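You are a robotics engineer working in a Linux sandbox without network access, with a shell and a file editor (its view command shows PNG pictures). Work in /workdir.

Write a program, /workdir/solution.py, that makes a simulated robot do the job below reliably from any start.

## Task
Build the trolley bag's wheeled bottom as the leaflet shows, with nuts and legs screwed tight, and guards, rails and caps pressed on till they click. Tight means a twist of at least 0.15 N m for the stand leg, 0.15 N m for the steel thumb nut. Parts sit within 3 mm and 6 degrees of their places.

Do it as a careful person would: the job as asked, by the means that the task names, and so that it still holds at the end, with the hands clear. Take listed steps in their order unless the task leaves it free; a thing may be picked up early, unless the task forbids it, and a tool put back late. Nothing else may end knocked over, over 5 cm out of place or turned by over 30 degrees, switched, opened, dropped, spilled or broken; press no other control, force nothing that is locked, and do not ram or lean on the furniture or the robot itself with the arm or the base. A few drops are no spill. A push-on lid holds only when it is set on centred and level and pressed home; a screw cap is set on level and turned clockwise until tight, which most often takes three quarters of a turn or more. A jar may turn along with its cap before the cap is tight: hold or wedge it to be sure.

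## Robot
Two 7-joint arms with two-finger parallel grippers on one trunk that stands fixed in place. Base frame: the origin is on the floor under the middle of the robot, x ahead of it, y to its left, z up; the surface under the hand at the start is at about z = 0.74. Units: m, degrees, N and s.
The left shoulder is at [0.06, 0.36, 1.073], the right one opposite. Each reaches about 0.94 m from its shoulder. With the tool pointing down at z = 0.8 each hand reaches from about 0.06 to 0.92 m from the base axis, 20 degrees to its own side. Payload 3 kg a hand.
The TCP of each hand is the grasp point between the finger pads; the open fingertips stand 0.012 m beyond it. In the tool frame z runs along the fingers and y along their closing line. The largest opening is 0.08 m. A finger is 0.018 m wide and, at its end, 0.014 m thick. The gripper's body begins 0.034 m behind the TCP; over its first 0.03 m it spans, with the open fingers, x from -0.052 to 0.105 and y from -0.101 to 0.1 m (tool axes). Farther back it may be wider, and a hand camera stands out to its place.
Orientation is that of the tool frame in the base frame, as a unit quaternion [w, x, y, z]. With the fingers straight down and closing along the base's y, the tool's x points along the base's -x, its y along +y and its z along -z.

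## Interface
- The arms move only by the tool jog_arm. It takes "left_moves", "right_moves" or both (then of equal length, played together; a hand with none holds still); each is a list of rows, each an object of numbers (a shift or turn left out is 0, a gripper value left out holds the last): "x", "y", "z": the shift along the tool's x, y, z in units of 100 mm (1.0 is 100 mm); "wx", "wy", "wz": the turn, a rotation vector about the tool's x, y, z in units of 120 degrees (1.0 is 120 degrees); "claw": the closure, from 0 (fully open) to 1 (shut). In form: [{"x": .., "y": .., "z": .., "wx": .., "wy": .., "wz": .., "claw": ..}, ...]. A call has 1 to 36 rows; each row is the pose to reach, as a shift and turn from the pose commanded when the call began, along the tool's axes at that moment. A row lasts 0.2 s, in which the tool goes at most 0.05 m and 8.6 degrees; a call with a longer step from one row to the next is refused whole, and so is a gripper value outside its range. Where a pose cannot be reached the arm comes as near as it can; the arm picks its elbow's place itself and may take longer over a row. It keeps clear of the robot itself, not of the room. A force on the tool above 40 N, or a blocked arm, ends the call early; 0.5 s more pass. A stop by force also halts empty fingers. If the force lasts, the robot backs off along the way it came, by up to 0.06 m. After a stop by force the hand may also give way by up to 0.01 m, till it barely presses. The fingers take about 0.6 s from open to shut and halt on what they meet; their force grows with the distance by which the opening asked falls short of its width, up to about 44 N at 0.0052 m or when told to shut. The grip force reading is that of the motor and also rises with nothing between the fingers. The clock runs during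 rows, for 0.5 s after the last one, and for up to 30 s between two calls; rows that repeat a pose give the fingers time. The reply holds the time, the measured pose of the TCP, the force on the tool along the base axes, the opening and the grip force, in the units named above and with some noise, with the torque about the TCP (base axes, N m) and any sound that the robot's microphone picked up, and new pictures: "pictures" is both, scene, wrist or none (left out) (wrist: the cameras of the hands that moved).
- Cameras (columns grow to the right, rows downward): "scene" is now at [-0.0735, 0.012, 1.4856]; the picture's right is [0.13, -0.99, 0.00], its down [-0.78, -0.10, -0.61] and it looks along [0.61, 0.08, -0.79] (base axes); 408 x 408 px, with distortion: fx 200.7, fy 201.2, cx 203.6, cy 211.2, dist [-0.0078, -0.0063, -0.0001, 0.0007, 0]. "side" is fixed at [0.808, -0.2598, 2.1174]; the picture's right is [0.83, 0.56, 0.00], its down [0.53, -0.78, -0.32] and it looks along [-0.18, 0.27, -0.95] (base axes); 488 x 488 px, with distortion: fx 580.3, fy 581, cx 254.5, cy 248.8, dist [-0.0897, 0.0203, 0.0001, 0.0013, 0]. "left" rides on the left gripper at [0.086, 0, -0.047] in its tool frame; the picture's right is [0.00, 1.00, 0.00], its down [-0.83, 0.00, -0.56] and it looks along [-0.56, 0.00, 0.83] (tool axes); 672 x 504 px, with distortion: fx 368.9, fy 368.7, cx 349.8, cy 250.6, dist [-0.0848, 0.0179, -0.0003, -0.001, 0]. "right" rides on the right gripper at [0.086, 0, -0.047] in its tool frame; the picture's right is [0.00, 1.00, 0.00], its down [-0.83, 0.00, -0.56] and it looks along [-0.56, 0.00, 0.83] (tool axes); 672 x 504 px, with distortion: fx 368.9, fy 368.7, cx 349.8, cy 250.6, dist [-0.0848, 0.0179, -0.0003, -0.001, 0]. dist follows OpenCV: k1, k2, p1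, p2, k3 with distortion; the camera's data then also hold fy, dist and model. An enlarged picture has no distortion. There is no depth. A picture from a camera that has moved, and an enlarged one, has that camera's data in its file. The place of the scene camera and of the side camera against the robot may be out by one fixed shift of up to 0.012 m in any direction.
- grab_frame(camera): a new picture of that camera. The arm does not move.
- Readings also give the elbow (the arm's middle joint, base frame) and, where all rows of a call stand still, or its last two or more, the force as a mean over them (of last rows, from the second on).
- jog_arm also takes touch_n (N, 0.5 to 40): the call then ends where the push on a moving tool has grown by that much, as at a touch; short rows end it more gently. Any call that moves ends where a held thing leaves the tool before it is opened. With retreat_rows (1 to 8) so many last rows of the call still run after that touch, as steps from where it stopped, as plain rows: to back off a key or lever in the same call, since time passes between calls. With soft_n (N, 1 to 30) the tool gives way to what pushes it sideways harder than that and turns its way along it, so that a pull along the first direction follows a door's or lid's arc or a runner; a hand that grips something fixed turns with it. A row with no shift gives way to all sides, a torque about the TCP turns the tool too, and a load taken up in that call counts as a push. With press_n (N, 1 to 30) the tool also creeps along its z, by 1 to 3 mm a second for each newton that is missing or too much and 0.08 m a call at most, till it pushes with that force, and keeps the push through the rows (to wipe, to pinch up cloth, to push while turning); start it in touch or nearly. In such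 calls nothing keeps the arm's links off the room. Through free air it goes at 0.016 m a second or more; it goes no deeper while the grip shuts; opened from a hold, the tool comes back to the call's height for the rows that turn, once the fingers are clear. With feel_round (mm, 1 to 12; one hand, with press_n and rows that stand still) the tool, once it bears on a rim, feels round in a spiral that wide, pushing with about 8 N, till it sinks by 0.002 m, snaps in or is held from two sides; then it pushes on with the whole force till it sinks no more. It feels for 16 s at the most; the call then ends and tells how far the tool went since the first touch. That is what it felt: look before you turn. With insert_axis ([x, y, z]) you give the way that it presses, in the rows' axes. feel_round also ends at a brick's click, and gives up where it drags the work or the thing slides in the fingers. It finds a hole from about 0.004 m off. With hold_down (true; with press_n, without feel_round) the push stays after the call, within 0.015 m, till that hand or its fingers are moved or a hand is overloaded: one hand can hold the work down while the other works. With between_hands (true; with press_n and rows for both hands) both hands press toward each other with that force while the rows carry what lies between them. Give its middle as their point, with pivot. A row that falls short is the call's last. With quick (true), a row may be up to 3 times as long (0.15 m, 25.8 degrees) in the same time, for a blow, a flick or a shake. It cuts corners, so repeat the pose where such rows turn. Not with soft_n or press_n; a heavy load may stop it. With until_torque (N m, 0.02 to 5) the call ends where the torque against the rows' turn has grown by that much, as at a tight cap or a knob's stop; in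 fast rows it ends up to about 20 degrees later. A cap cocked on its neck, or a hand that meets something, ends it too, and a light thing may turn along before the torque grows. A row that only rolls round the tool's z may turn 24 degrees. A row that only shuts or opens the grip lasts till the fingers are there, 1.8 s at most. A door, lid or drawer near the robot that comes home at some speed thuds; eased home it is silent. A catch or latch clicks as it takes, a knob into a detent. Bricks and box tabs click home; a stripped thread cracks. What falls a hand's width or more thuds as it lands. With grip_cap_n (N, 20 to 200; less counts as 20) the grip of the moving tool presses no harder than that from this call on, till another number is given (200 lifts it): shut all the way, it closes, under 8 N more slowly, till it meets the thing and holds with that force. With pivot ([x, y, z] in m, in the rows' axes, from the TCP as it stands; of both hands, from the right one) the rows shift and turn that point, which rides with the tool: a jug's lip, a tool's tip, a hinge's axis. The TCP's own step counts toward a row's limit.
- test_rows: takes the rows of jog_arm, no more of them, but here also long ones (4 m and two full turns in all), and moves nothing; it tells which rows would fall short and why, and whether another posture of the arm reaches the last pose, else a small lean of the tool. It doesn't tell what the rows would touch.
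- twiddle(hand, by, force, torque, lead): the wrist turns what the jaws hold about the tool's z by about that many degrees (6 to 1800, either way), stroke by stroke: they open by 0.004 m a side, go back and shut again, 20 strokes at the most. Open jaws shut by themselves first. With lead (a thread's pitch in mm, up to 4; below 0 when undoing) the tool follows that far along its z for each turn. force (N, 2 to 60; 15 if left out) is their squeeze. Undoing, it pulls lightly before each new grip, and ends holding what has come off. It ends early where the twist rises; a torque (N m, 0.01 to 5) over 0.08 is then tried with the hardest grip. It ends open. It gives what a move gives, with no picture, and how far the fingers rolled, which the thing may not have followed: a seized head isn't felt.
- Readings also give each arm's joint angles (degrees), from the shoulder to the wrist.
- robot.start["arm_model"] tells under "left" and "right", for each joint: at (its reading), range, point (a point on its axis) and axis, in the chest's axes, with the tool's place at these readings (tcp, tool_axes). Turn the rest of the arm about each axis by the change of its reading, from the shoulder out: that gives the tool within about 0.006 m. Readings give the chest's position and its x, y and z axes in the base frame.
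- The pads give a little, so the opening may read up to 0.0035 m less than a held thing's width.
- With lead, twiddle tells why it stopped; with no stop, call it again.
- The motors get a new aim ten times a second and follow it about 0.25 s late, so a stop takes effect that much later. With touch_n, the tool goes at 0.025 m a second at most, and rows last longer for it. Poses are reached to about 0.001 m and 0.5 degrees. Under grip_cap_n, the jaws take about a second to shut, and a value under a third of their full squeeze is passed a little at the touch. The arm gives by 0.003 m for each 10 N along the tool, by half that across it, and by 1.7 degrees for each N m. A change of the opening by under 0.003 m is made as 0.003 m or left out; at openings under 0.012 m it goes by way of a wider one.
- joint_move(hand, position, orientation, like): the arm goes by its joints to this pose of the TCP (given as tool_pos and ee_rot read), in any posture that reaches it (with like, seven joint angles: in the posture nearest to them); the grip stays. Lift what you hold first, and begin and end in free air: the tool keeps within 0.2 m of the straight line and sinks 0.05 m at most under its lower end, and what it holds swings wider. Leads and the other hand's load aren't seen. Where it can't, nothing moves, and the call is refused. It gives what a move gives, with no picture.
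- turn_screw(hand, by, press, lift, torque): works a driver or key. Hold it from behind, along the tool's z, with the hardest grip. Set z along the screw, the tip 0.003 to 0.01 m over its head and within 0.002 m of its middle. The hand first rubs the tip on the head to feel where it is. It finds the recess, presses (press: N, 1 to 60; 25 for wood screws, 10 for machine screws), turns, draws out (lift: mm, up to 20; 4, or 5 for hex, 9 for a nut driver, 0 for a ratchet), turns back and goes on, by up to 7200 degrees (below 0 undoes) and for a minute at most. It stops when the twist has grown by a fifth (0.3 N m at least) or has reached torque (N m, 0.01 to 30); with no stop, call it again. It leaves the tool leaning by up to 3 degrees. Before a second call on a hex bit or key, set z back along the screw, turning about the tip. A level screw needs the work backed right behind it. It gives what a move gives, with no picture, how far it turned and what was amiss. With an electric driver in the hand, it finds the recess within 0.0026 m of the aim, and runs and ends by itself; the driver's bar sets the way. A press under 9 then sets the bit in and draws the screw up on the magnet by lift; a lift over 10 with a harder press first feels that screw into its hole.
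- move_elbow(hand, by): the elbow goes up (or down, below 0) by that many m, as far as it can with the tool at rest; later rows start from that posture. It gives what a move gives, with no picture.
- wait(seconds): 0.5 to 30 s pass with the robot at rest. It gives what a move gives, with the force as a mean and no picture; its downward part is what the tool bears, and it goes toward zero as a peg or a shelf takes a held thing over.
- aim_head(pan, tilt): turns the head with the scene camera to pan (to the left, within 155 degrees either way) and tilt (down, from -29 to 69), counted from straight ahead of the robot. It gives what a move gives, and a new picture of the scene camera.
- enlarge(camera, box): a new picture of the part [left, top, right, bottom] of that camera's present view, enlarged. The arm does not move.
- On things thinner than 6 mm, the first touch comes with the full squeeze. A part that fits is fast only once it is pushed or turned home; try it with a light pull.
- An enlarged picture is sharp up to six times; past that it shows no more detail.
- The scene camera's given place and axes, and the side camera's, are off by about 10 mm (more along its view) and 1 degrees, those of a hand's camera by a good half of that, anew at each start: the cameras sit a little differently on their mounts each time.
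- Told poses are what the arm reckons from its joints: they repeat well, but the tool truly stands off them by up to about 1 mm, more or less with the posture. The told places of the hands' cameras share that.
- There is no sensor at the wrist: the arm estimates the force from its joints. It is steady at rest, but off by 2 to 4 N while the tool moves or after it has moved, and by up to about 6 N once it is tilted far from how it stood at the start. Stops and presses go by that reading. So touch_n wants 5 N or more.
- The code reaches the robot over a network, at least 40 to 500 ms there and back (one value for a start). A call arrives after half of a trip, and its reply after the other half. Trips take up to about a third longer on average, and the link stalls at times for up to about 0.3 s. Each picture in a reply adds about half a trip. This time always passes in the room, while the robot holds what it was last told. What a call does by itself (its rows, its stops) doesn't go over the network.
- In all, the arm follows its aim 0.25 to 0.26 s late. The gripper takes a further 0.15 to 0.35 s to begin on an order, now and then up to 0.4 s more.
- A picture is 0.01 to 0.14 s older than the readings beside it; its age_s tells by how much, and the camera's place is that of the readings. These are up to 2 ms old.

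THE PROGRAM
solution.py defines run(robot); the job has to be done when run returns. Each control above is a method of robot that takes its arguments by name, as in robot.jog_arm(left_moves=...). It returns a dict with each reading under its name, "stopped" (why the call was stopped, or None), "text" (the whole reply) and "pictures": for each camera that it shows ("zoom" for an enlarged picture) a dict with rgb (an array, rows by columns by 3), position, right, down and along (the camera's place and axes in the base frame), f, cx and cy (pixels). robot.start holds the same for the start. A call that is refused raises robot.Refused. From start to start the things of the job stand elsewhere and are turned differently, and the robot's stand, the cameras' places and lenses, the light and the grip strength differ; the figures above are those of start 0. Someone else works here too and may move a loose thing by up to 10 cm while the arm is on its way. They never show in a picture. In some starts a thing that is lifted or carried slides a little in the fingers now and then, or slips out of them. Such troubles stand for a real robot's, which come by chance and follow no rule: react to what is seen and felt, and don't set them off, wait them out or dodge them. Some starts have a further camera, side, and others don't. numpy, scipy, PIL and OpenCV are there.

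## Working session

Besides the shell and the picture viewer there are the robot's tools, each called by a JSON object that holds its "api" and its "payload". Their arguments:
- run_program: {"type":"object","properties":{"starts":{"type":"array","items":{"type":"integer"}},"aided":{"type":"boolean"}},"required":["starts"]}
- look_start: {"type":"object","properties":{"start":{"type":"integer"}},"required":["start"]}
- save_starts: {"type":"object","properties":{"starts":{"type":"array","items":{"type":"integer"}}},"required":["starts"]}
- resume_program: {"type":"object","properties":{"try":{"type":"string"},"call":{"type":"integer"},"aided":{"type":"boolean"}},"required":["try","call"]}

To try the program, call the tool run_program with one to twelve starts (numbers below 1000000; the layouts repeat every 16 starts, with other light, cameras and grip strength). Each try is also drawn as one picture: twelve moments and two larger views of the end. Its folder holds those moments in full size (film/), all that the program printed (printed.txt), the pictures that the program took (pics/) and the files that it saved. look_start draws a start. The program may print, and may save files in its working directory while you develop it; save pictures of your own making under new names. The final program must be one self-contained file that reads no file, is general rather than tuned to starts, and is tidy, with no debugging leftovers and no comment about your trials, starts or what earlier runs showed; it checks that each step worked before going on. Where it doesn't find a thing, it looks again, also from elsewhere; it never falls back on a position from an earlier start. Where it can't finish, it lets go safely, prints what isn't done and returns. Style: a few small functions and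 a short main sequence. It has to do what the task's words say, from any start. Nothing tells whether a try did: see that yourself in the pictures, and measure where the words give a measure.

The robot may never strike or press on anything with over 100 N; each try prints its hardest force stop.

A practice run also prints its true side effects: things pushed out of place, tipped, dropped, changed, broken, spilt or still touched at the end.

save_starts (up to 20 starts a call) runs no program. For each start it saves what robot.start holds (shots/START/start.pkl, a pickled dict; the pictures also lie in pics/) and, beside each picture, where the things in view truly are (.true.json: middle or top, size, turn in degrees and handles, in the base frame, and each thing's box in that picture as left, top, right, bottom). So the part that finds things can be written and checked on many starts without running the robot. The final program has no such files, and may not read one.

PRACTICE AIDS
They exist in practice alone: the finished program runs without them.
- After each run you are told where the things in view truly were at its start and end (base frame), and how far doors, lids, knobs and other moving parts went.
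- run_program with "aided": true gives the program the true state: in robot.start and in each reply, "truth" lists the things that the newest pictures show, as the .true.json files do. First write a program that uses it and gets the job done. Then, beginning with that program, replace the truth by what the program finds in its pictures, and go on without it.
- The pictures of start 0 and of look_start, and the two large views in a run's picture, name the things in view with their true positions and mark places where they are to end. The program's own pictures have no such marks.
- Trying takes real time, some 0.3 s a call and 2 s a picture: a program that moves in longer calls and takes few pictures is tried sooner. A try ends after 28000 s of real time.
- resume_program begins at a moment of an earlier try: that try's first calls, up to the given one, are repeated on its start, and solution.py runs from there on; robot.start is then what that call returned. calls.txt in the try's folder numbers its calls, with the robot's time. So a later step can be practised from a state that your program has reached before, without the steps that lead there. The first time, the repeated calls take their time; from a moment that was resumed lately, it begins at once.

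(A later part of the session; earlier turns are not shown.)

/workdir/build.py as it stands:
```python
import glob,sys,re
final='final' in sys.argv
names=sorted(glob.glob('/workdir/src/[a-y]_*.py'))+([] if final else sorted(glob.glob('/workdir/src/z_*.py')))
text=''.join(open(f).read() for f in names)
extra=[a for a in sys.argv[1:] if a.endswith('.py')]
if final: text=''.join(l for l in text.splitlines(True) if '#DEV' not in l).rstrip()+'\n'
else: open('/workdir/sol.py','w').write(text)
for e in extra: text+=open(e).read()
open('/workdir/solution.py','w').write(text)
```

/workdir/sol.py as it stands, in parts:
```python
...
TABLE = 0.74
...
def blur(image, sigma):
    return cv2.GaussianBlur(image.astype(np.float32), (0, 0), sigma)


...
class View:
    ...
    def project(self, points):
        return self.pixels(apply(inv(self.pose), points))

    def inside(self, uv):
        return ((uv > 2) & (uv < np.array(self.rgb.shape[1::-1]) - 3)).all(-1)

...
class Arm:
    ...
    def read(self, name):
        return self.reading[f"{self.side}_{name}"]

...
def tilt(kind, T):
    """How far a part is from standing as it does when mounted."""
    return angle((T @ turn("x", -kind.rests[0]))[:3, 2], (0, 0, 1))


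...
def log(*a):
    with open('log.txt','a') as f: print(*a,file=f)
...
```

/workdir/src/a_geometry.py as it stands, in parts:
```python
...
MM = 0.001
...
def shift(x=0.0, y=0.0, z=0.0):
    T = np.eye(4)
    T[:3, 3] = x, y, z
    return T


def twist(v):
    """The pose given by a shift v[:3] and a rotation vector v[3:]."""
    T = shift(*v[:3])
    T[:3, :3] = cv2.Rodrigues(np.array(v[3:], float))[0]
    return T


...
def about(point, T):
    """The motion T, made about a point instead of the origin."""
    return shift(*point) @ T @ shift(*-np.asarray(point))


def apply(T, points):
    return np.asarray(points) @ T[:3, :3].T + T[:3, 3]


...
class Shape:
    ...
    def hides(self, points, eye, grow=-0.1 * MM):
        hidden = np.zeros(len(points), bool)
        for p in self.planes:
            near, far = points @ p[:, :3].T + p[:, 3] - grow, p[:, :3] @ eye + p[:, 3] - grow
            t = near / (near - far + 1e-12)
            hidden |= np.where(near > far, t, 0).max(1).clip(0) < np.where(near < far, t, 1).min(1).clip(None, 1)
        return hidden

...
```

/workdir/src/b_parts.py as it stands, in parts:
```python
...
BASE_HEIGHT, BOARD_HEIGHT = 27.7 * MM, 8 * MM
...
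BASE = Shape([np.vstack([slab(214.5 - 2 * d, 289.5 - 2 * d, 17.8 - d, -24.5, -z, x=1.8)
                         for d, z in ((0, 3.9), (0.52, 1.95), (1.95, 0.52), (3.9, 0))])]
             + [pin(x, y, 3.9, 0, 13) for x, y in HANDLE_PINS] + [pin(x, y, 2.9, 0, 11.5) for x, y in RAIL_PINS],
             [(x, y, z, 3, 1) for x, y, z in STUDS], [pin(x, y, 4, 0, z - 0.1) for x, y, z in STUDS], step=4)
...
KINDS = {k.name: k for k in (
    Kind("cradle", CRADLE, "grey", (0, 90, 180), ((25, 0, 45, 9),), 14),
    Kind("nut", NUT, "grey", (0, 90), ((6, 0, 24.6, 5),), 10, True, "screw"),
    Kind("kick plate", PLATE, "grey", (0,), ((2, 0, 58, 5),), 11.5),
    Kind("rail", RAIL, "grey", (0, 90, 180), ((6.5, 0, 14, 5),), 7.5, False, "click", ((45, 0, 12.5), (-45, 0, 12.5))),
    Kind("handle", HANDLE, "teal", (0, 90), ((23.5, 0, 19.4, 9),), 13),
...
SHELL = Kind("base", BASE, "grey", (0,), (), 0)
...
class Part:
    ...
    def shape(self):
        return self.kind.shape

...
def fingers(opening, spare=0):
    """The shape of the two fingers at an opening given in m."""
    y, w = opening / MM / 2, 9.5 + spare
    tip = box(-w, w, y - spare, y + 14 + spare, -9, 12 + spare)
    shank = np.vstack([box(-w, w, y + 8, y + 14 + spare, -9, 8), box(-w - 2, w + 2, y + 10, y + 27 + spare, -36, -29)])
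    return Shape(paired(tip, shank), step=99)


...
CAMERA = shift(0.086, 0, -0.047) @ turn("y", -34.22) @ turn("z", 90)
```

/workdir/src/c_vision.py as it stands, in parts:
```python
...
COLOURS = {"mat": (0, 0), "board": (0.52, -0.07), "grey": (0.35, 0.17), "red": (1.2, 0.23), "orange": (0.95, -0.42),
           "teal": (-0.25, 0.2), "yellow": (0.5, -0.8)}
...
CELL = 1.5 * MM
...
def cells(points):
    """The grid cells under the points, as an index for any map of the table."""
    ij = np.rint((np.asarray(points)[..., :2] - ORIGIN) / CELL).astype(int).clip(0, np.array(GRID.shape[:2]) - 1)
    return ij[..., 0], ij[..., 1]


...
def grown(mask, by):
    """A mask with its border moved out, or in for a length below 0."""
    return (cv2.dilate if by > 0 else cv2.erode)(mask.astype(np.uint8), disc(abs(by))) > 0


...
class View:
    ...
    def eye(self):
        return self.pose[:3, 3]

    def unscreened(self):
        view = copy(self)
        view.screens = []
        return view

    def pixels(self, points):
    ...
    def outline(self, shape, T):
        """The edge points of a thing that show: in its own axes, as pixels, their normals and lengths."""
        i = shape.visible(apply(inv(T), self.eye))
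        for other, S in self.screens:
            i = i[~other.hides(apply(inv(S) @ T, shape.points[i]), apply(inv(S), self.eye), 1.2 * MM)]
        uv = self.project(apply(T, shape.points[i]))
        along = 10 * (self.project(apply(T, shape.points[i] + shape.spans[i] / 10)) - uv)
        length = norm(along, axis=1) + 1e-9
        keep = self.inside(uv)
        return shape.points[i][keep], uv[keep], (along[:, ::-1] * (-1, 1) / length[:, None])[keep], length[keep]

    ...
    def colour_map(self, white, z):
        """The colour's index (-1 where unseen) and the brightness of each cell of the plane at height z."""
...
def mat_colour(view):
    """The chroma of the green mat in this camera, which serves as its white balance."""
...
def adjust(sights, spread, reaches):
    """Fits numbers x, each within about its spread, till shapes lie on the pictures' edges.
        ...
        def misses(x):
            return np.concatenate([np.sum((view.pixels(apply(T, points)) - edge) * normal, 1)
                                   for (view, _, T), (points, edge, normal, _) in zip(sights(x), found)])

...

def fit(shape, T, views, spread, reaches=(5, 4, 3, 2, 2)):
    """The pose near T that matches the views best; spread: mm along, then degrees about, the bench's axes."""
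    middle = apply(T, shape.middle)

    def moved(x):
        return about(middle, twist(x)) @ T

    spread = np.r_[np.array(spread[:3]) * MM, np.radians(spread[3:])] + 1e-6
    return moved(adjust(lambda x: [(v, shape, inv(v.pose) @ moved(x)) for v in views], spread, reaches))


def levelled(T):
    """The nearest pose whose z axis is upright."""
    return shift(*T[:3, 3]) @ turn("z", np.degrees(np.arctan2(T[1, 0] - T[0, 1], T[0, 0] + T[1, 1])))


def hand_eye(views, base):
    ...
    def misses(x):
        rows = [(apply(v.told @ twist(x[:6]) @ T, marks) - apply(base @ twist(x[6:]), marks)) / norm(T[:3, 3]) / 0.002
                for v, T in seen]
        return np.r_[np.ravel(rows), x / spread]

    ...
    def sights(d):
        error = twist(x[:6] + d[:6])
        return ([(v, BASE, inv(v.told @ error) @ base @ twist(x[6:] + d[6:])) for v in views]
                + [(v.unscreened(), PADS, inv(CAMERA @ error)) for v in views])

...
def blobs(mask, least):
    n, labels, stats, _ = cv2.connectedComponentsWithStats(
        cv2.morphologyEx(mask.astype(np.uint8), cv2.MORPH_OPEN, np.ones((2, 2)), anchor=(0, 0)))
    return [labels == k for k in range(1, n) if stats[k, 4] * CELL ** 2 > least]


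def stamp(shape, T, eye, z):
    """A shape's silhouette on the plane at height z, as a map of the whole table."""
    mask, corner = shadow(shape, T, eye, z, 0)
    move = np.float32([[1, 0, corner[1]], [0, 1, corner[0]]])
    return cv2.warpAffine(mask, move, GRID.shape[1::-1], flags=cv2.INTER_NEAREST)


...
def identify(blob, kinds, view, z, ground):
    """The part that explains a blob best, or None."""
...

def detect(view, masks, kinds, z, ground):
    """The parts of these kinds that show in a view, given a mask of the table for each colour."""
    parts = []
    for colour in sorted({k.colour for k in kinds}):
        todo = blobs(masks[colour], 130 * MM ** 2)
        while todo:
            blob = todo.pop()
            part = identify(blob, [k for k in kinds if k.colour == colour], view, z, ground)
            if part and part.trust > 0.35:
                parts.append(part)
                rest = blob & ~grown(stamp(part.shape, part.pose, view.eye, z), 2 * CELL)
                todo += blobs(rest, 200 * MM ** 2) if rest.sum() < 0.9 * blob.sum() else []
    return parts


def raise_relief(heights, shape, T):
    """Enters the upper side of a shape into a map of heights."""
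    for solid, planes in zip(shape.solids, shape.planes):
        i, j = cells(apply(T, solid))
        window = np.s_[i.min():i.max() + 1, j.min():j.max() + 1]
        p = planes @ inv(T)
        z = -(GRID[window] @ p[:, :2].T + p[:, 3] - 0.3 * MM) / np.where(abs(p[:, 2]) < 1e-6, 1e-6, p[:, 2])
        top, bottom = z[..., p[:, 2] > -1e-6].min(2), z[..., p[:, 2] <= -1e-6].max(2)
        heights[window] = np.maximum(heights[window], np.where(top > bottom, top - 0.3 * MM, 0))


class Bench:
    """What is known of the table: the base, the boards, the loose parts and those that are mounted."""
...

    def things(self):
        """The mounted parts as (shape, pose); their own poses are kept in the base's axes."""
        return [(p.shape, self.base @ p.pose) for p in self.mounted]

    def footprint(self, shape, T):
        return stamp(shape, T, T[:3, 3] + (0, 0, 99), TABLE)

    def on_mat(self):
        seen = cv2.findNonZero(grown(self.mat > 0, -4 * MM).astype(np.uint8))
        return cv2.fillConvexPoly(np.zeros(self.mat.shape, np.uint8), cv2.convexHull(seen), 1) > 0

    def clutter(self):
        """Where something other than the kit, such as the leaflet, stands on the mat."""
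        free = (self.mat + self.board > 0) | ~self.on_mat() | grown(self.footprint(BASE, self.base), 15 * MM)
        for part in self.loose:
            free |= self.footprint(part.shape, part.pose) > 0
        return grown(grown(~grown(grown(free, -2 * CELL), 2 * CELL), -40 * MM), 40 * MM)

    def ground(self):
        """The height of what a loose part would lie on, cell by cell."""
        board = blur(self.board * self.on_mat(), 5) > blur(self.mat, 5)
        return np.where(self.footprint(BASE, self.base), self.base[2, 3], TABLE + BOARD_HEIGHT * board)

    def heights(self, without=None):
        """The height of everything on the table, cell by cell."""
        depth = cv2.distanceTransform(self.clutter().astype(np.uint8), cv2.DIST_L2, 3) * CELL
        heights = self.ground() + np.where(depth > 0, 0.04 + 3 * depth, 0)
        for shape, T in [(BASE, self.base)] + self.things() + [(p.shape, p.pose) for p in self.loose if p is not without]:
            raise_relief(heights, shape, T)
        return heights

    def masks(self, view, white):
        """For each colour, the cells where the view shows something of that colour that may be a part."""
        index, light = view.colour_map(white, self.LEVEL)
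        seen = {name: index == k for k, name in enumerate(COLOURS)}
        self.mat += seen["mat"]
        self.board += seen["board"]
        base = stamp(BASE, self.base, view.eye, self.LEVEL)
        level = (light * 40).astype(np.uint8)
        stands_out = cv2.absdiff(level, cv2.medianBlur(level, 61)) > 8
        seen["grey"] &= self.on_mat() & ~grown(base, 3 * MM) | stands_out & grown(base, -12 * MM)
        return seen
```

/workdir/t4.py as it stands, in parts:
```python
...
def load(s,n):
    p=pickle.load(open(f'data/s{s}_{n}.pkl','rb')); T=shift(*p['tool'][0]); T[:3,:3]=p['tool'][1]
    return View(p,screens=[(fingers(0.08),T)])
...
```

View /workdir/start0/pics/000_side.png

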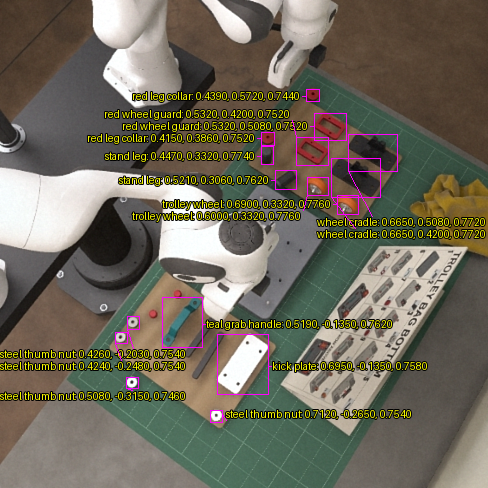

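```bash
cd /workdir && ls runs runs/009_start0 runs/010* && cat e1.py e2.py t14.py pf.py && cat runs/009_start0/printed.txt | head -30; ls shots/0 shots/0/pics; python3 -c "
import json
d=json.load(open('shots/0/pics/000_side.true.json'))
print(json.dumps(d)[:3000])"
```

```text
runs:
002_start0
003_start0
004_start0
004_start1
004_start2
004_start3
004_start4
004_start5
004_start6
004_start7
005_start10
005_start11
005_start12
005_start13
005_start14
005_start15
005_start8
005_start9
006_start0
007_start0
008_start0
009_start0
009_start13
009_start4
009_start6
009_start8
009_start9
010_start0

runs/009_start0:
calls.txt
film
film.png
log.txt
p001.pkl
p002.pkl
p003.pkl
p004.pkl
p005.pkl
p006.pkl
p007.pkl
p008.pkl
p009.pkl
p010.pkl
p011.pkl
pics
printed.txt
solution.py

runs/010_start0:
calls.txt
film
film.png
log.txt
pics
printed.txt
solution.py

def run(robot):
    arms=[Arm(robot,s) for s in ('left','right')]
    for a in arms: a.park()
    base=None
    for a in arms:
        TAG[0]='high'
        a.travel(a.vantage(np.array([0.58,0,TABLE]),0.55,20),1.0); v=a.look(); v.screens=[(fingers(0.08,4),v.tool)]
        a.white=mat_colour(v)
        T=find_base(v,a.white); print(a.side,None if T is None else T[:3,3].round(3),a.pose[:3,3].round(2))
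        base=T if T is not None else base
        if base is None: a.park(); continue
        TAG[0]='cal'
        for d,pitch,swing in ((0.3,25,0),(0.3,25,-70*a.sign),(0.19,10,-70*a.sign),(0.19,10,0),(0.19,10,70*a.sign),(0.3,0,70*a.sign),(0.24,-15,0)):
            S=a.vantage(base[:3,3]+(-0.02,0.02*a.sign,0),d,pitch,swing); a.travel(S,0.88); a.settle(S); a.look()
            log('want',(S[:3,3]*1e3).round(),a.angles(S).round(),a.strain(S))
        TAG[0]='survey'
        for dx in (-0.1,0.09):
            a.travel(a.vantage(base[:3,3]+(dx,0.3*a.sign,-0.02),0.36,25),0.9); a.look()
        a.park()
    print(robot.test_rows(left_moves=[{'x':-2},{'x':-9},{'wz':1.4},{'wz':2.8},{'wy':-1.2}]))

def run(robot):
    a=Arm(robot,'right'); T=tool_pose((0.62,-0.05,0.86),20)
    def e(tag): log(tag,((a.pose[:3,3]-T[:3,3])*1e3).round(1),(a.angles(a.pose)-(20,0,0)).round(1),a.read('contact_force'))
    global note; note=lambda *a:None
    a.travel(T,0.9); e('arrive')
    for k in range(3): a.reading=robot.wait(seconds=0.5); e('wait')
    for k in range(3): a.jog([{'x':0}]); e('zero')
    for ax in 'xy':
        for k in range(5): a.jog([{ax:0.003}]); e('+.3'+ax)
        for k in range(5): a.jog([{ax:-0.003}]); e('-.3'+ax)
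    for k in range(3):
        a.jog([{'z':0.3}]); e('down30'); a.jog([{'z':-0.3}]); e('up30')
    for k in range(2):
        for j in range(4): a.jog([{'z':0.01*i} for i in range(1,6)]); e('slow down5')
        a.jog([{'z':-0.2}]); e('up20')
    for k in range(4): a.go(T); e('go')
    for k in range(4): a.jog(a.rows([T]*4)); e('go hold')
from sol import *
import sys,glob,pickle,json,time
cal=pickle.load(open('cal9b.pkl','rb'))
for (s,side),(E,base) in cal.items():
    V=[v for v in map(reload,sorted(glob.glob(f'runs/009_start{s}/p0*.pkl'))) if v.p['side']==side and v.p['tag'] in('survey',)]
    for v in V: v.screens=[(fingers(0.08,2),v.tool)]; v.pose=v.told@E
    b=Bench(base); w=mat_colour(V[0]); [b.masks(v,w) for v in V]
    P=[detect(v,b.masks(v,w),b.LEVEL,b.ground()) for v in V]
    print(s,side,end=' ')
    for p in P[0]:
        if p.kind.name in('guard','plate','handle','cradle') and any(q.kind is p.kind and norm(q.middle-p.middle)<.01 for q in P[1]):
            T=fit(p.shape,p.pose,V,(4,4,4,3,3,3)); print(p.kind.name,round((T[2,3]-base[2,3])*1e3,1),round(angle(T[:3,2],(0,0,1)),1),end=', ')
    print()
from sol import *
from scipy.optimize import least_squares
def surface_misses(shape0,shape1,pts):
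    pass
def param_fit(build,par,free,items,reaches,step=0.2,prior=2.0):
    """items: list of [view,T]; T refitted freely in each round (eliminated)."""
    par=dict(par)
    for reach in reaches:
        sh=build(par); alts=[build({**par,k:par[k]+step}) for k in free]
        A=np.eye(len(free))/prior**2; b=np.zeros(len(free)); tot=0; cnt=0
        from scipy.spatial import cKDTree
        D=[]
        for al in alts:
            f=lambda s:np.c_[s.points,(s.left+s.right)*2e-3,np.abs(s.spans/norm(s.spans,axis=1)[:,None])*2e-3]
            j=cKDTree(f(al)).query(f(sh))[1]; d=al.points[j]-sh.points
            u=sh.spans/norm(sh.spans,axis=1)[:,None]; d-=np.sum(d*u,1)[:,None]*u
            d[norm(d,axis=1)>step*MM*2.5]=0; D.append(d/step)
        tree=cKDTree(sh.points)
        for it in items:
            views,T,spread=it
            T=it[1]=fit(sh,T,views,spread,(reach,reach)); rows=[]
            for v in views:
                P,uv,n,L=v.outline(sh,T)
                if not len(P): continue
                off,c=v.edges(uv,n,reach); i=tree.query(P)[1]
                J=[np.sum((v.project(apply(T,P+d[i]*0.1))-uv)*n,1)*10 for d in D]
                mid=apply(T,sh.middle); sp=np.r_[np.array(spread[:3])*MM,np.radians(spread[3:])]
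                K=[np.sum((v.project(apply(about(mid,twist(e*1e-3))@T,P))-uv)*n,1)*1e3 for e in np.diag(sp)]
                w=c*np.minimum(L,5)/5/(1+(off/(reach/3))**2)
                rows.append(np.c_[np.array(J).T,np.array(K).T,off]*np.sqrt(w)[:,None]); tot+=w@off**2; cnt+=w.sum()
            if not rows: continue
            M=np.vstack(rows); J,K,o=M[:,:len(free)],M[:,len(free):-1],M[:,-1]
            Ki=np.linalg.inv(K.T@K+np.eye(6)*0.1)
            A+=J.T@J-J.T@K@Ki@K.T@J; b+=J.T@o-J.T@K@Ki@K.T@o
        d=np.linalg.solve(A,b)
        for k,x in zip(free,d): par[k]+=float(np.clip(x,-1,1))
        print('rms %.2f'%np.sqrt(tot/cnt),' '.join(f'{k}={par[k]:.2f}' for k in free))
    return par
left None [0.49 0.06 1.2 ]
right [0.579 0.127 0.767] [ 0.49 -0.06  1.2 ]
{'stopped': None, 'text': 'left hand would fall short: row 2, 3, 4, 5 (row 2: the arm is stretched; short by 0.462 m and 0.0 degrees; another posture of the arm reaches the last pose)', 'left hand would fall short': 'row 2, 3, 4, 5 (row 2: the arm is stretched; short by 0.462 m and 0.0 degrees; another posture of the arm reaches the last pose)', 'pictures': {}}
shots/0:
pics
start.pkl

shots/0/pics:
000_left.json
000_left.png
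000_left.true.json
000_right.json
000_right.png
000_right.true.json
000_scene.json
000_scene.png
000_scene.true.json
000_side.json
000_side.png
000_side.true.json
{"time_s": 0.0, "things": [{"name": "wheel cradle", "centre": [0.665, 0.508, 0.772], "size": [0.052, 0.128, 0.049], "yaw": -90.0, "tilt": 0, "foot_top_z": [0.748, 0.797], "box": [348, 134, 397, 171]}, {"name": "trolley wheel", "centre": [0.69, 0.332, 0.776], "size": [0.054, 0.054, 0.044], "yaw": 11.0, "tilt": 90, "foot_top_z": [0.749, 0.803], "box": [337, 195, 358, 214]}, {"name": "red leg collar", "centre": [0.439, 0.572, 0.744], "size": [0.036, 0.034, 0.009], "yaw": -5.0, "tilt": 0, "foot_top_z": [0.74, 0.749], "box": [306, 89, 319, 101]}, {"name": "wheel cradle", "centre": [0.665, 0.42, 0.772], "size": [0.052, 0.128, 0.049], "yaw": -90.0, "tilt": 0, "foot_top_z": [0.748, 0.797], "box": [331, 158, 380, 197]}, {"name": "trolley wheel", "centre": [0.6, 0.332, 0.776], "size": [0.054, 0.054, 0.044], "yaw": 11.0, "tilt": 90, "foot_top_z": [0.749, 0.803], "box": [307, 177, 328, 195]}, {"name": "red leg collar", "centre": [0.415, 0.386, 0.752], "size": [0.036, 0.034, 0.009], "yaw": -107.0, "tilt": 0, "foot_top_z": [0.748, 0.757], "box": [261, 132, 274, 145]}, {"name": "kick plate", "centre": [0.695, -0.135, 0.758], "size": [0.134, 0.058, 0.004], "yaw": -90.0, "tilt": 0, "foot_top_z": [0.756, 0.76], "box": [217, 334, 268, 394]}, {"name": "teal grab handle", "centre": [0.519, -0.135, 0.762], "size": [0.134, 0.024, 0.028], "yaw": -90.0, "tilt": 0, "foot_top_z": [0.748, 0.776], "box": [162, 297, 202, 347]}, {"name": "steel thumb nut", "centre": [0.712, -0.265, 0.754], "size": [0.026, 0.024, 0.012], "yaw": -11.0, "tilt": 0, "foot_top_z": [0.748, 0.76], "box": [210, 410, 222, 422]}, {"name": "steel thumb nut", "centre": [0.426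, -0.203, 0.754], "size": [0.026, 0.024, 0.012], "yaw": -157.0, "tilt": 0, "foot_top_z": [0.748, 0.76], "box": [127, 316, 139, 329]}, {"name": "steel thumb nut", "centre": [0.508, -0.315, 0.746], "size": [0.026, 0.024, 0.012], "yaw": -44.0, "tilt": 0, "foot_top_z": [0.74, 0.752], "box": [126, 377, 138, 388]}, {"name": "steel thumb nut", "centre": [0.424, -0.248, 0.754], "size": [0.026, 0.024, 0.012], "yaw": -40.0, "tilt": 0, "foot_top_z": [0.748, 0.76], "box": [115, 332, 127, 343]}, {"name": "red wheel guard", "centre": [0.532, 0.508, 0.752], "size": [0.052, 0.072, 0.009], "yaw": -90.0, "tilt": 0, "foot_top_z": [0.748, 0.757], "box": [314, 113, 346, 140]}, {"name": "red wheel guard", "centre": [0.532, 0.42, 0.752], "size": [0.052, 0.072, 0.009], "yaw": -90.0, "tilt": 0, "foot_top_z": [0.748, 0.757], "box": [296, 137, 328, 165]}, {"name": "stand leg", "centre": [0.521, 0.306, 0.762], "size": [0.028, 0.028, 0.052], "yaw": -109.0, "tilt": 92, "foot_top_z": [0.747, 0.776], "box": [275, 170, 296, 189]}, {"name": "stand leg", "centre": [0.447, 0.332, 0.774], "size": [0.028, 0.028, 0.052], "yaw": 90.0, "tilt": 0, "foot_top_z": [0.748, 0.8], "box": [261, 146, 273, 164]}]}
```

```bash
cd /workdir && python3 - <<'EOF'
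import re
p='src/c_vision.py'; s=open(p).read()
s=s.replace('''def fit(shape, T, views, spread, reaches=(5, 4, 3, 2, 2)):
    """The pose near T that matches the views best; spread: mm along, then degrees about, the bench's axes."""
    middle = apply(T, shape.middle)

    def moved(x):
        return about(middle, twist(x)) @ T

    spread = np.r_[np.array(spread[:3]) * MM, np.radians(spread[3:])] + 1e-6
    return moved(adjust(lambda x: [(v, shape, inv(v.pose) @ moved(x)) for v in views], spread, reaches))
''','''def fit(shape, T, views, spread, reaches=(5, 4, 3, 2, 2), axes=None, riders=()):
    """The pose near T that matches the views best.

    spread: mm along, then degrees about, the axes; riders: parts that are fixed to the shape.
    """
    axes = shift(*apply(T, shape.middle)) if axes is None else axes
    things = [(shape, np.eye(4))] + [(p.shape, p.pose) for p in riders]

    def moved(x):
        return axes @ twist(x) @ inv(axes) @ T

    spread = np.r_[np.array(spread[:3]) * MM, np.radians(spread[3:])] + 1e-6
    return moved(adjust(lambda x: [(v, s, inv(v.pose) @ moved(x) @ S) for v in views for s, S in things], spread, reaches))
''')
s=s.replace('''        for other, S in self.screens:
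            i = i[~other.hides(apply(inv(S) @ T, shape.points[i]), apply(inv(S), self.eye), 1.2 * MM)]
''','''        for other, S in self.screens:
            if other is not shape or norm(S[:3, 3] - T[:3, 3]) > 15 * MM:
                i = i[~other.hides(apply(inv(S) @ T, shape.points[i]), apply(inv(S), self.eye), 1.2 * MM)]
''')
s=s.replace('''    def unscreened(self):
        view = copy(self)
        view.screens = []
        return view
''','''    def screened(self, screens):
        view = copy(self)
        view.screens = screens
        return view
''').replace('v.unscreened()','v.screened([])')
open(p,'w').write(s)
EOF
cat runs/009_start0/calls.txt | head -20; cat runs/007_start0/printed.txt | head -60
```

```text
1 1.9 s jog_arm
2 5.7 s jog_arm
3 9.3 s jog_arm
4 9.3 s grab_frame
5 13.7 s jog_arm
6 17.4 s jog_arm
7 17.4 s grab_frame
8 20.5 s jog_arm
9 21.3 s jog_arm
10 22.1 s jog_arm
11 22.8 s jog_arm
12 22.9 s grab_frame
13 26.1 s jog_arm
14 26.9 s jog_arm
15 27.6 s jog_arm
16 28.4 s jog_arm
17 28.5 s grab_frame
18 30.1 s jog_arm
19 30.9 s jog_arm
20 31.6 s jog_arm
grip cradle 8.3 [0.6646, 0.4203, 0.775] yaw -0.0 [1.2, 1.1, 0.1] 0.04 0.0445 []
set cradle 16.2 [0.6141, 0.2279, 0.7951] yaw 0.2 [-1.7, 2.4, 0.3] -0.02 0.0445 ["stopped in row 1 (left hand): the force on the tool changed by as much as was asked; the commanded pose now lies on the row's line, as far along as th"]
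grip nut 28.0 [0.4252, -0.2006, 0.7624] yaw 90.2 [-0.4, 1.1, 1.6] -0.2 0.0238 []
set nut 36.8 [0.5635, 0.2306, 0.7967] yaw 34.9 [0.0, -0.4, 0.5] 0.01 0.0238 ["stopped in row 1 (right hand): the force on the tool changed by as much as was asked; the commanded pose now lies on the row's line, as far along as t"]
press 38.5 [0.5638, 0.2309, 0.7967] yaw 34.9 [-1.7, -2.5, 7.2] 0.0 0.0238 []
turn0 39.9 [0.5645, 0.2307, 0.7966] yaw -35.3 [0.5, -0.6, 5.5] -0.09 0.0238 []
turn1 46.2 [0.5637, 0.2315, 0.7887] yaw -35.3 [-0.3, 0.6, 3.6] 0.08 0.0238 []
turn2 53.9 [0.5639, 0.2313, 0.786] yaw -34.9 [1.3, -0.7, 4.8] -0.12 0.0262 []
turn3 60.5 [0.5637, 0.231, 0.7858] yaw -17.2 [2.2, 0.8, 0.9] 0.07 0.0071 ['stopped in row 4 (right hand): the torque grew by the amount asked; the commanded pose is now the measured one']
```

```bash
cd /workdir && python3 - <<'EOF'
p='src/c_vision.py'; s=open(p).read()
a=s.index('def fit(shape'); b=s.index('def levelled')
s=s[:a]+'''def fit(shape, T, views, spread, reaches=(5, 4, 3, 2, 2), axes=None):
    """The pose near T that matches the views best; spread: mm along, then degrees about, the axes."""
    axes = shift(*apply(T, shape.middle)) if axes is None else axes

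    def moved(x):
        return axes @ twist(x) @ inv(axes) @ T

    spread = np.r_[np.array(spread[:3]) * MM, np.radians(spread[3:])] + 1e-6
    return moved(adjust(lambda x: [(v, shape, inv(v.pose) @ moved(x)) for v in views], spread, reaches))


'''+s[b:]
s=s.replace('''            if other is not shape or norm(S[:3, 3] - T[:3, 3]) > 15 * MM:
                i = i[~other''','''            i = i[~other''')
s=s.replace('''    def screened(self, screens):
        view = copy(self)
        view.screens = screens
        return view
''','''    def behind(self, things):
        """The same view with more things in front."""
        view = copy(self)
        view.screens = self.screens + things
        return view

    def unscreened(self):
        view = copy(self)
        view.screens = []
        return view
''').replace('v.screened([])','v.unscreened()')
a=s.index('def detect(')
s=s[:a]+'''def detect(view, mask, unseen, kinds, z, ground):
    """The parts of these kinds that show whole in a view, given a mask of their colour on the table."""
    parts, todo = [], blobs(mask, 130 * MM ** 2)
    while todo:
        blob = todo.pop()
        part = identify(blob, kinds, view, z, ground)
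        if part and part.trust > 0.35:
            spot = grown(stamp(part.shape, part.pose, view.eye, z), 2 * CELL)
            parts += [part] if unseen[spot].mean() < 0.08 else []
            todo += blobs(blob & ~spot, 200 * MM ** 2) if spot[blob].mean() > 0.1 else []
    return parts


'''+s[s.index('def raise_relief'):]
a=s.index('    def things(self)'); b=s.index('    def footprint')
s=s[:a]+'''    def things(self, without=None):
        """The base and the parts as (shape, pose); mounted parts keep their own poses in the base's axes."""
        placed = [(p, self.base @ p.pose) for p in self.mounted] + [(p, p.pose) for p in self.loose]
        return [(p.shape, T) for p, T in [(SHELL, self.base), *placed] if p is not without]

'''+s[b:]
s=s.replace('''        for shape, T in [(BASE, self.base)] + self.things() + [(p.shape, p.pose) for p in self.loose if p is not without]:
''','''        for shape, T in self.things(without):
''')
a=s.index('    def masks(self')
s=s[:a]+'''    def masks(self, view, white):
        """For each colour, the cells where the view shows it and a part may lie; and the cells that it misses."""
        index, light = view.behind([(p.shape, self.base @ p.pose) for p in self.mounted]).colour_map(white, self.LEVEL)
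        seen = {name: index == k for k, name in enumerate(COLOURS)}
        self.mat += seen["mat"]
        self.board += seen["board"]
        base = stamp(BASE, self.base, view.eye, self.LEVEL)
        level = (light * 40).astype(np.uint8)
        stands_out = cv2.absdiff(level, cv2.medianBlur(level, 61)) > 8
        seen["grey"] &= self.on_mat() & ~grown(base, 3 * MM) | stands_out & grown(base, -12 * MM)
        return seen, index < 0

    def notice(self, view, white, kinds):
        """Brings the list of loose parts up to date with a view, looking for new ones of these kinds."""
        seen, unseen = self.masks(view, white)
        free = grown(self.on_mat(), 30 * MM) & ~grown(self.clutter(), 25 * MM)
        for part in list(self.loose):
            spot = stamp(part.shape, part.pose, view.eye, self.LEVEL) > 0
            if unseen[spot].mean() < 0.4 and (seen[part.kind.colour] | unseen)[spot].mean() < 0.45:
                self.loose.remove(part)
            else:
                free &= ~grown(spot, 2 * CELL)
        for colour in sorted({k.colour for k in kinds}):
            alike = [k for k in kinds if k.colour == colour]
            self.loose += detect(view, seen[colour] & free, unseen, alike, self.LEVEL, self.ground())
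'''
open(p,'w').write(s)
p='src/b_parts.py'; s=open(p).read()
open(p,'w').write(s)
EOF
python3 build.py
cat > t15.py <<'EOF'
from sol import *
import sys,glob,pickle,json,time
from m import montage
cal=pickle.load(open('cal9b.pkl','rb'))
ims=[]
for s in map(int,sys.argv[1:]):
    b=None; VV=[]
    for side in ('right','left'):
        E,base=cal[s,side]
        if b is None: b=Bench(levelled(base)); b.base[2,3]=TABLE+BASE_HEIGHT
        F=shift(*b.base[:3,3]-base[:3,3])
        V=[v for v in map(reload,sorted(glob.glob(f'runs/009_start{s}/p0*.pkl'))) if v.p['side']==side and v.p['tag'] in('survey','high')]
        for v in V: v.told=F@v.told; v.screens=[(fingers(0.08,.5),v.told@inv(CAMERA))]; v.pose=v.told@E; v.white=mat_colour(v)
        VV+=V
    for v in VV: b.masks(v,v.white)
    t=time.time()
    for v in VV:
        if v.p['tag']=='survey': b.notice(v,v.white,KINDS.values())
    from collections import Counter
    print(s,round(time.time()-t),Counter(p.kind.name for p in b.loose))
    print([(p.kind.name,round(p.trust,2),round(tilt(p.kind,p.pose))) for p in b.loose])
    h=b.heights(); im=cv2.applyColorMap(((h-TABLE)*3000).clip(0,255).astype(np.uint8),cv2.COLORMAP_JET); im[~b.on_mat()]//=2
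    for p in b.loose: i,j=cells(p.middle); cv2.putText(im,p.kind.name[:5],(int(j),int(i)),0,.4,(255,255,255))
    ims.append(im[60:620,120:1000])
cv2.imwrite('v/a.png',np.vstack([np.hstack(ims[k:k+2]) for k in range(0,len(ims),2)]))
EOF
cat m.py; python3 -c "
import pickle;print(pickle.load(open('cal9b.pkl','rb')).keys())"
```

```text
import cv2,sys,numpy as np,glob,os
# usage: m.py out cols scale files...
def montage(out,cols,sc,files,rot=False):
    ims=[]
    for f in files:
        im=cv2.imread(f) if isinstance(f,str) else f
        if rot: im=im[::-1,::-1]
        im=cv2.resize(im,None,fx=sc,fy=sc,interpolation=cv2.INTER_AREA if sc<1 else cv2.INTER_CUBIC).copy()
        if isinstance(f,str): cv2.putText(im,os.path.basename(f)[:-4],(4,16),0,0.5,(0,255,255),1)
        ims.append(im)
    H=max(i.shape[0] for i in ims);W=max(i.shape[1] for i in ims)
    ims=[cv2.copyMakeBorder(i,0,H-i.shape[0],0,W-i.shape[1],0) for i in ims]
    while len(ims)%cols: ims.append(ims[0]*0)
    cv2.imwrite(out,np.vstack([np.hstack(ims[i:i+cols]) for i in range(0,len(ims),cols)]))
if __name__=='__main__':
    montage(sys.argv[1],int(sys.argv[2]),float(sys.argv[3]),sys.argv[4:])
dict_keys([(0, 'right'), (4, 'left'), (4, 'right'), (6, 'left'), (6, 'right'), (8, 'left'), (8, 'right'), (9, 'right'), (13, 'left'), (13, 'right')])
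```

```bash
cd /workdir && sed -i '/^from m import montage/d' t15.py && python3 t15.py 4 6 8 13
```

```text
4 7 Counter({'nut': 5, 'rail': 3, 'leg': 3, 'cradle': 3, 'cap': 2, 'wheel': 2, 'guard': 2, 'collar': 2, 'kick plate': 1, 'handle': 1})
[('kick plate', 0.67, 2), ('rail', 0.85, 2), ('nut', 0.76, 10), ('nut', 0.79, 20), ('nut', 0.55, 80), ('rail', 0.81, 2), ('cap', 0.76, 3), ('cap', 0.81, 6), ('handle', 0.78, 2), ('leg', 0.51, 87), ('nut', 0.69, 15), ('cradle', 0.64, 1), ('leg', 0.46, 31), ('leg', 0.69, 97), ('wheel', 0.7, 1), ('wheel', 0.62, 4), ('guard', 0.86, 1), ('guard', 0.87, 1), ('collar', 0.77, 17), ('collar', 0.7, 7), ('nut', 0.4, 87), ('rail', 0.7, 65), ('cradle', 0.45, 85), ('cradle', 0.64, 0)]
6 7 Counter({'nut': 7, 'kick plate': 3, 'rail': 3, 'cap': 2, 'cradle': 2, 'leg': 2, 'wheel': 2, 'guard': 2, 'collar': 2, 'handle': 1})
[('kick plate', 0.73, 1), ('rail', 0.89, 1), ('rail', 0.73, 91), ('nut', 0.8, 2), ('nut', 0.82, 3), ('nut', 0.81, 15), ('cap', 0.84, 1), ('cap', 0.87, 4), ('handle', 0.78, 3), ('rail', 0.51, 76), ('kick plate', 0.39, 7), ('nut', 0.38, 83), ('nut', 0.4, 97), ('nut', 0.67, 28), ('cradle', 0.68, 0), ('cradle', 0.67, 0), ('leg', 0.78, 89), ('leg', 0.77, 91), ('wheel', 0.7, 0), ('guard', 0.85, 1), ('guard', 0.84, 1), ('collar', 0.71, 2), ('collar', 0.79, 0), ('kick plate', 0.44, 4), ('nut', 0.65, 34), ('wheel', 0.7, 1)]
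8 6 Counter({'nut': 4, 'rail': 3, 'cap': 2, 'cradle': 2, 'leg': 2, 'wheel': 2, 'guard': 2, 'collar': 2, 'kick plate': 1, 'handle': 1})
[('kick plate', 0.74, 1), ('nut', 0.74, 4), ('nut', 0.83, 3), ('rail', 0.92, 1), ('nut', 0.81, 2), ('rail', 0.68, 91), ('nut', 0.85, 8), ('cap', 0.86, 177), ('cap', 0.88, 1), ('handle', 0.86, 1), ('rail', 0.74, 4), ('cradle', 0.61, 0), ('leg', 0.76, 91), ('leg', 0.73, 92), ('wheel', 0.68, 1), ('wheel', 0.69, 1), ('guard', 0.84, 1), ('guard', 0.82, 1), ('collar', 0.73, 3), ('collar', 0.7, 8), ('cradle', 0.58, 7)]
13 7 Counter({'nut': 5, 'leg': 5, 'rail': 3, 'cap': 2, 'cradle': 2, 'wheel': 2, 'guard': 2, 'collar': 2, 'kick plate': 1, 'handle': 1})
[('nut', 0.72, 3), ('kick plate', 0.68, 2), ('nut', 0.8, 4), ('nut', 0.8, 3), ('rail', 0.91, 2), ('rail', 0.67, 92), ('nut', 0.9, 10), ('cap', 0.89, 3), ('cap', 0.85, 176), ('handle', 0.81, 2), ('nut', 0.68, 91), ('leg', 0.55, 90), ('leg', 0.37, 30), ('rail', 0.7, 60), ('cradle', 0.67, 0), ('cradle', 0.68, 0), ('leg', 0.85, 95), ('leg', 0.76, 91), ('wheel', 0.71, 1), ('wheel', 0.66, 4), ('guard', 0.88, 1), ('guard', 0.89, 2), ('collar', 0.83, 1), ('collar', 0.74, 18), ('leg', 0.46, 101)]
```

View /workdir/v/a.png

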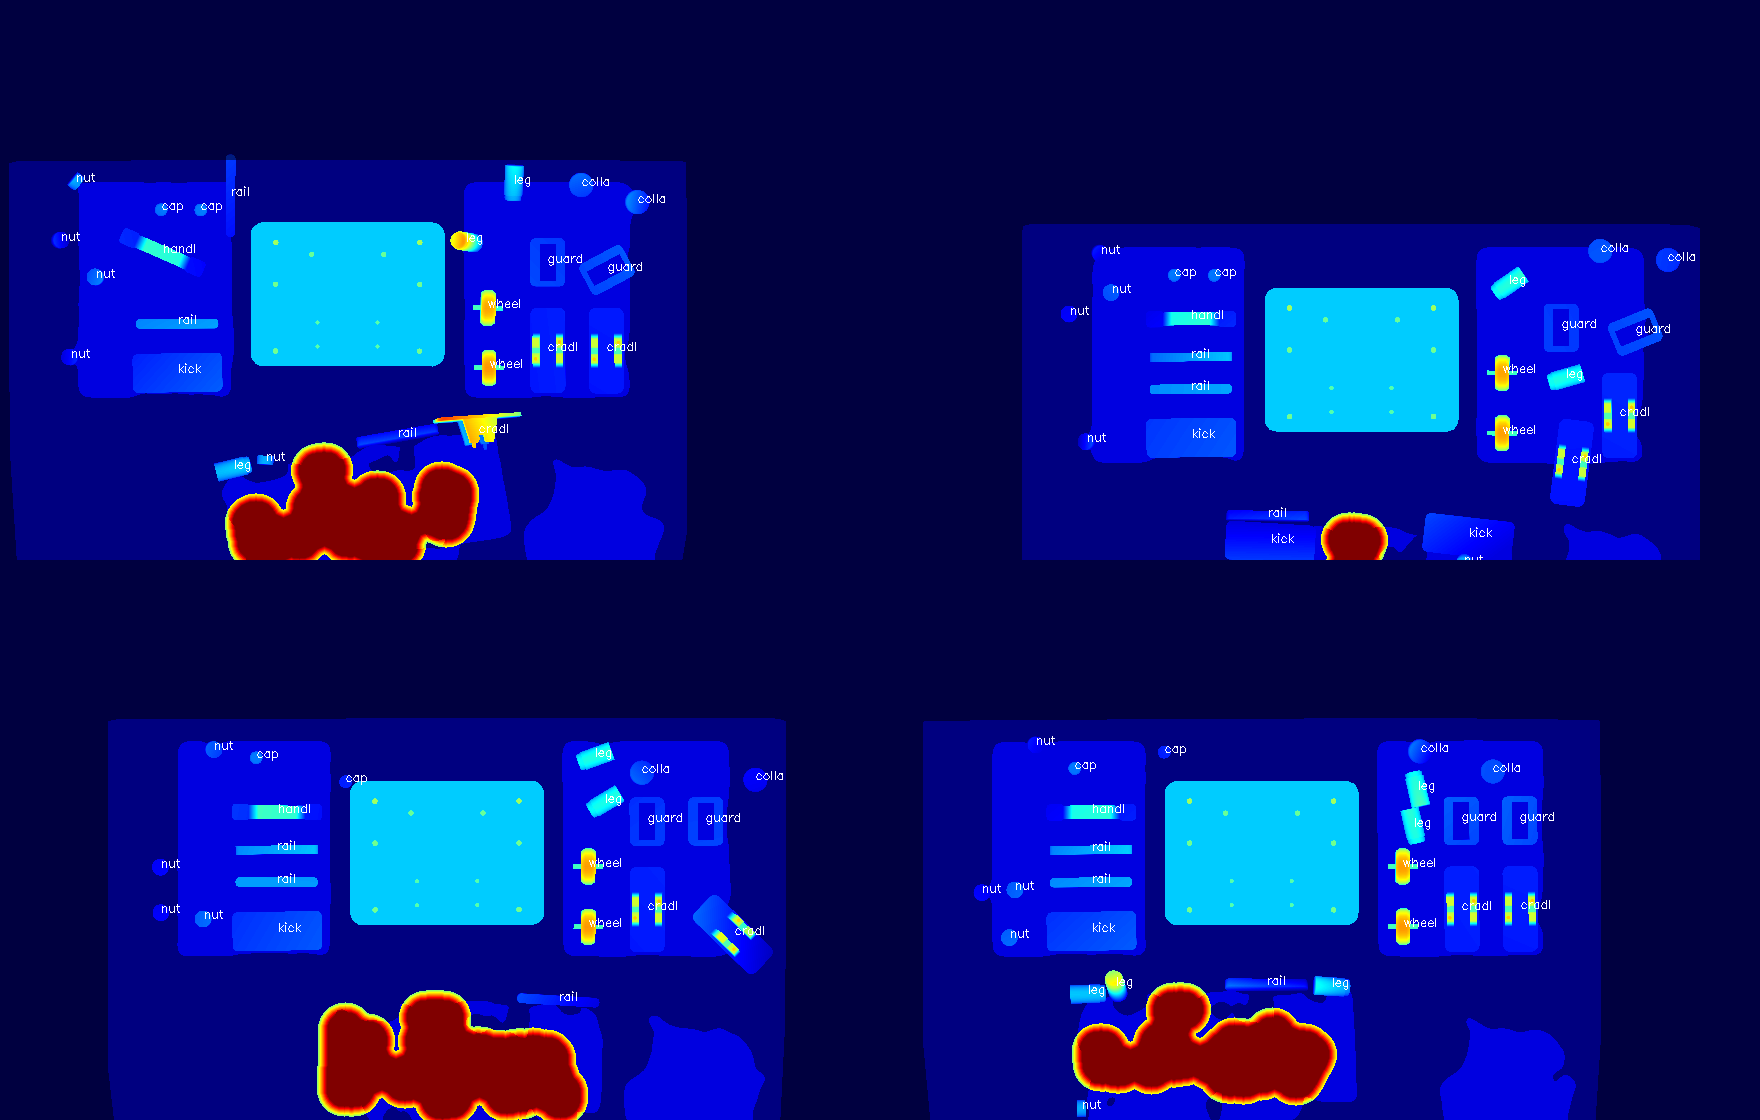

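```bash
cd /workdir && cat > t16.py <<'EOF'
from sol import *
import sys,glob,pickle
cal=pickle.load(open('cal9b.pkl','rb'))
ims=[]
for s in (4,6,8,13):
  for side in ('left','right'):
    E,base=cal[s,side]
    v=[v for v in map(reload,sorted(glob.glob(f'runs/009_start{s}/p0*.pkl'))) if v.p['side']==side and v.p['tag'] in('survey',)][1]
    v.pose=v.told@E; w=mat_colour(v)
    logs=np.log(blur(v.rgb,2)+6); ch=logs[...,[0,2]]-logs[...,1:2]-w
    m=np.median(logs.mean(2)[norm(ch,axis=2)<.08])
    out=[]
    for name,p in dict(board=(-0.14,0.33*(1 if side=='left' else -1),-0.02),leaf=(0.22,0.15*(1 if side=='left' else -1),-0.02),cloth=(0.33,0.37,-0.02),base=(0,0.06*(1 if side=='left' else -1),0)).items():
        uv=v.project(np.array([base[:3,3]+p]))[0]
        if v.inside(uv): u,vv=uv.astype(int); out.append(f'{name} {ch[vv,u].round(2)} {logs[vv,u].mean()-m:.2f}')
    print(s,side,round(m,2),*out,sep=' | ')
    if s in(4,13): ims.append(v.rgb[...,::-1])
cv2.imwrite('v/a.png',np.vstack([np.hstack(ims[:2]),np.hstack(ims[2:])]))
EOF
python3 t16.py
```

```text
4 | left | 4.12 | leaf [0.38 0.11] 0.39 | cloth [ 0.56 -0.82] 0.18 | base [0.33 0.21] 0.66
4 | right | 4.41 | leaf [0.01 0.  ] -0.08 | base [0.32 0.21] 0.36
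6 | left | 4.06 | leaf [-0.  0.] 0.12 | cloth [ 0.55 -0.64] 0.01 | base [0.31 0.22] 0.75
6 | right | 4.25 | leaf [0.03 0.01] -0.15 | base [0.31 0.22] 0.47
8 | left | 4.41 | leaf [0.36 0.09] 0.90 | cloth [ 0.55 -0.74] 0.14 | base [0.33 0.2 ] 0.74
8 | right | 4.65 | leaf [0.37 0.09] 0.55 | base [0.33 0.2 ] 0.29
13 | left | 4.24 | leaf [-0.01  0.  ] -0.19 | cloth [ 0.57 -0.81] 0.06 | base [0.32 0.2 ] 0.73
13 | right | 4.4 | leaf [0.42 0.15] -0.20 | base [0.31 0.22] 0.53
```

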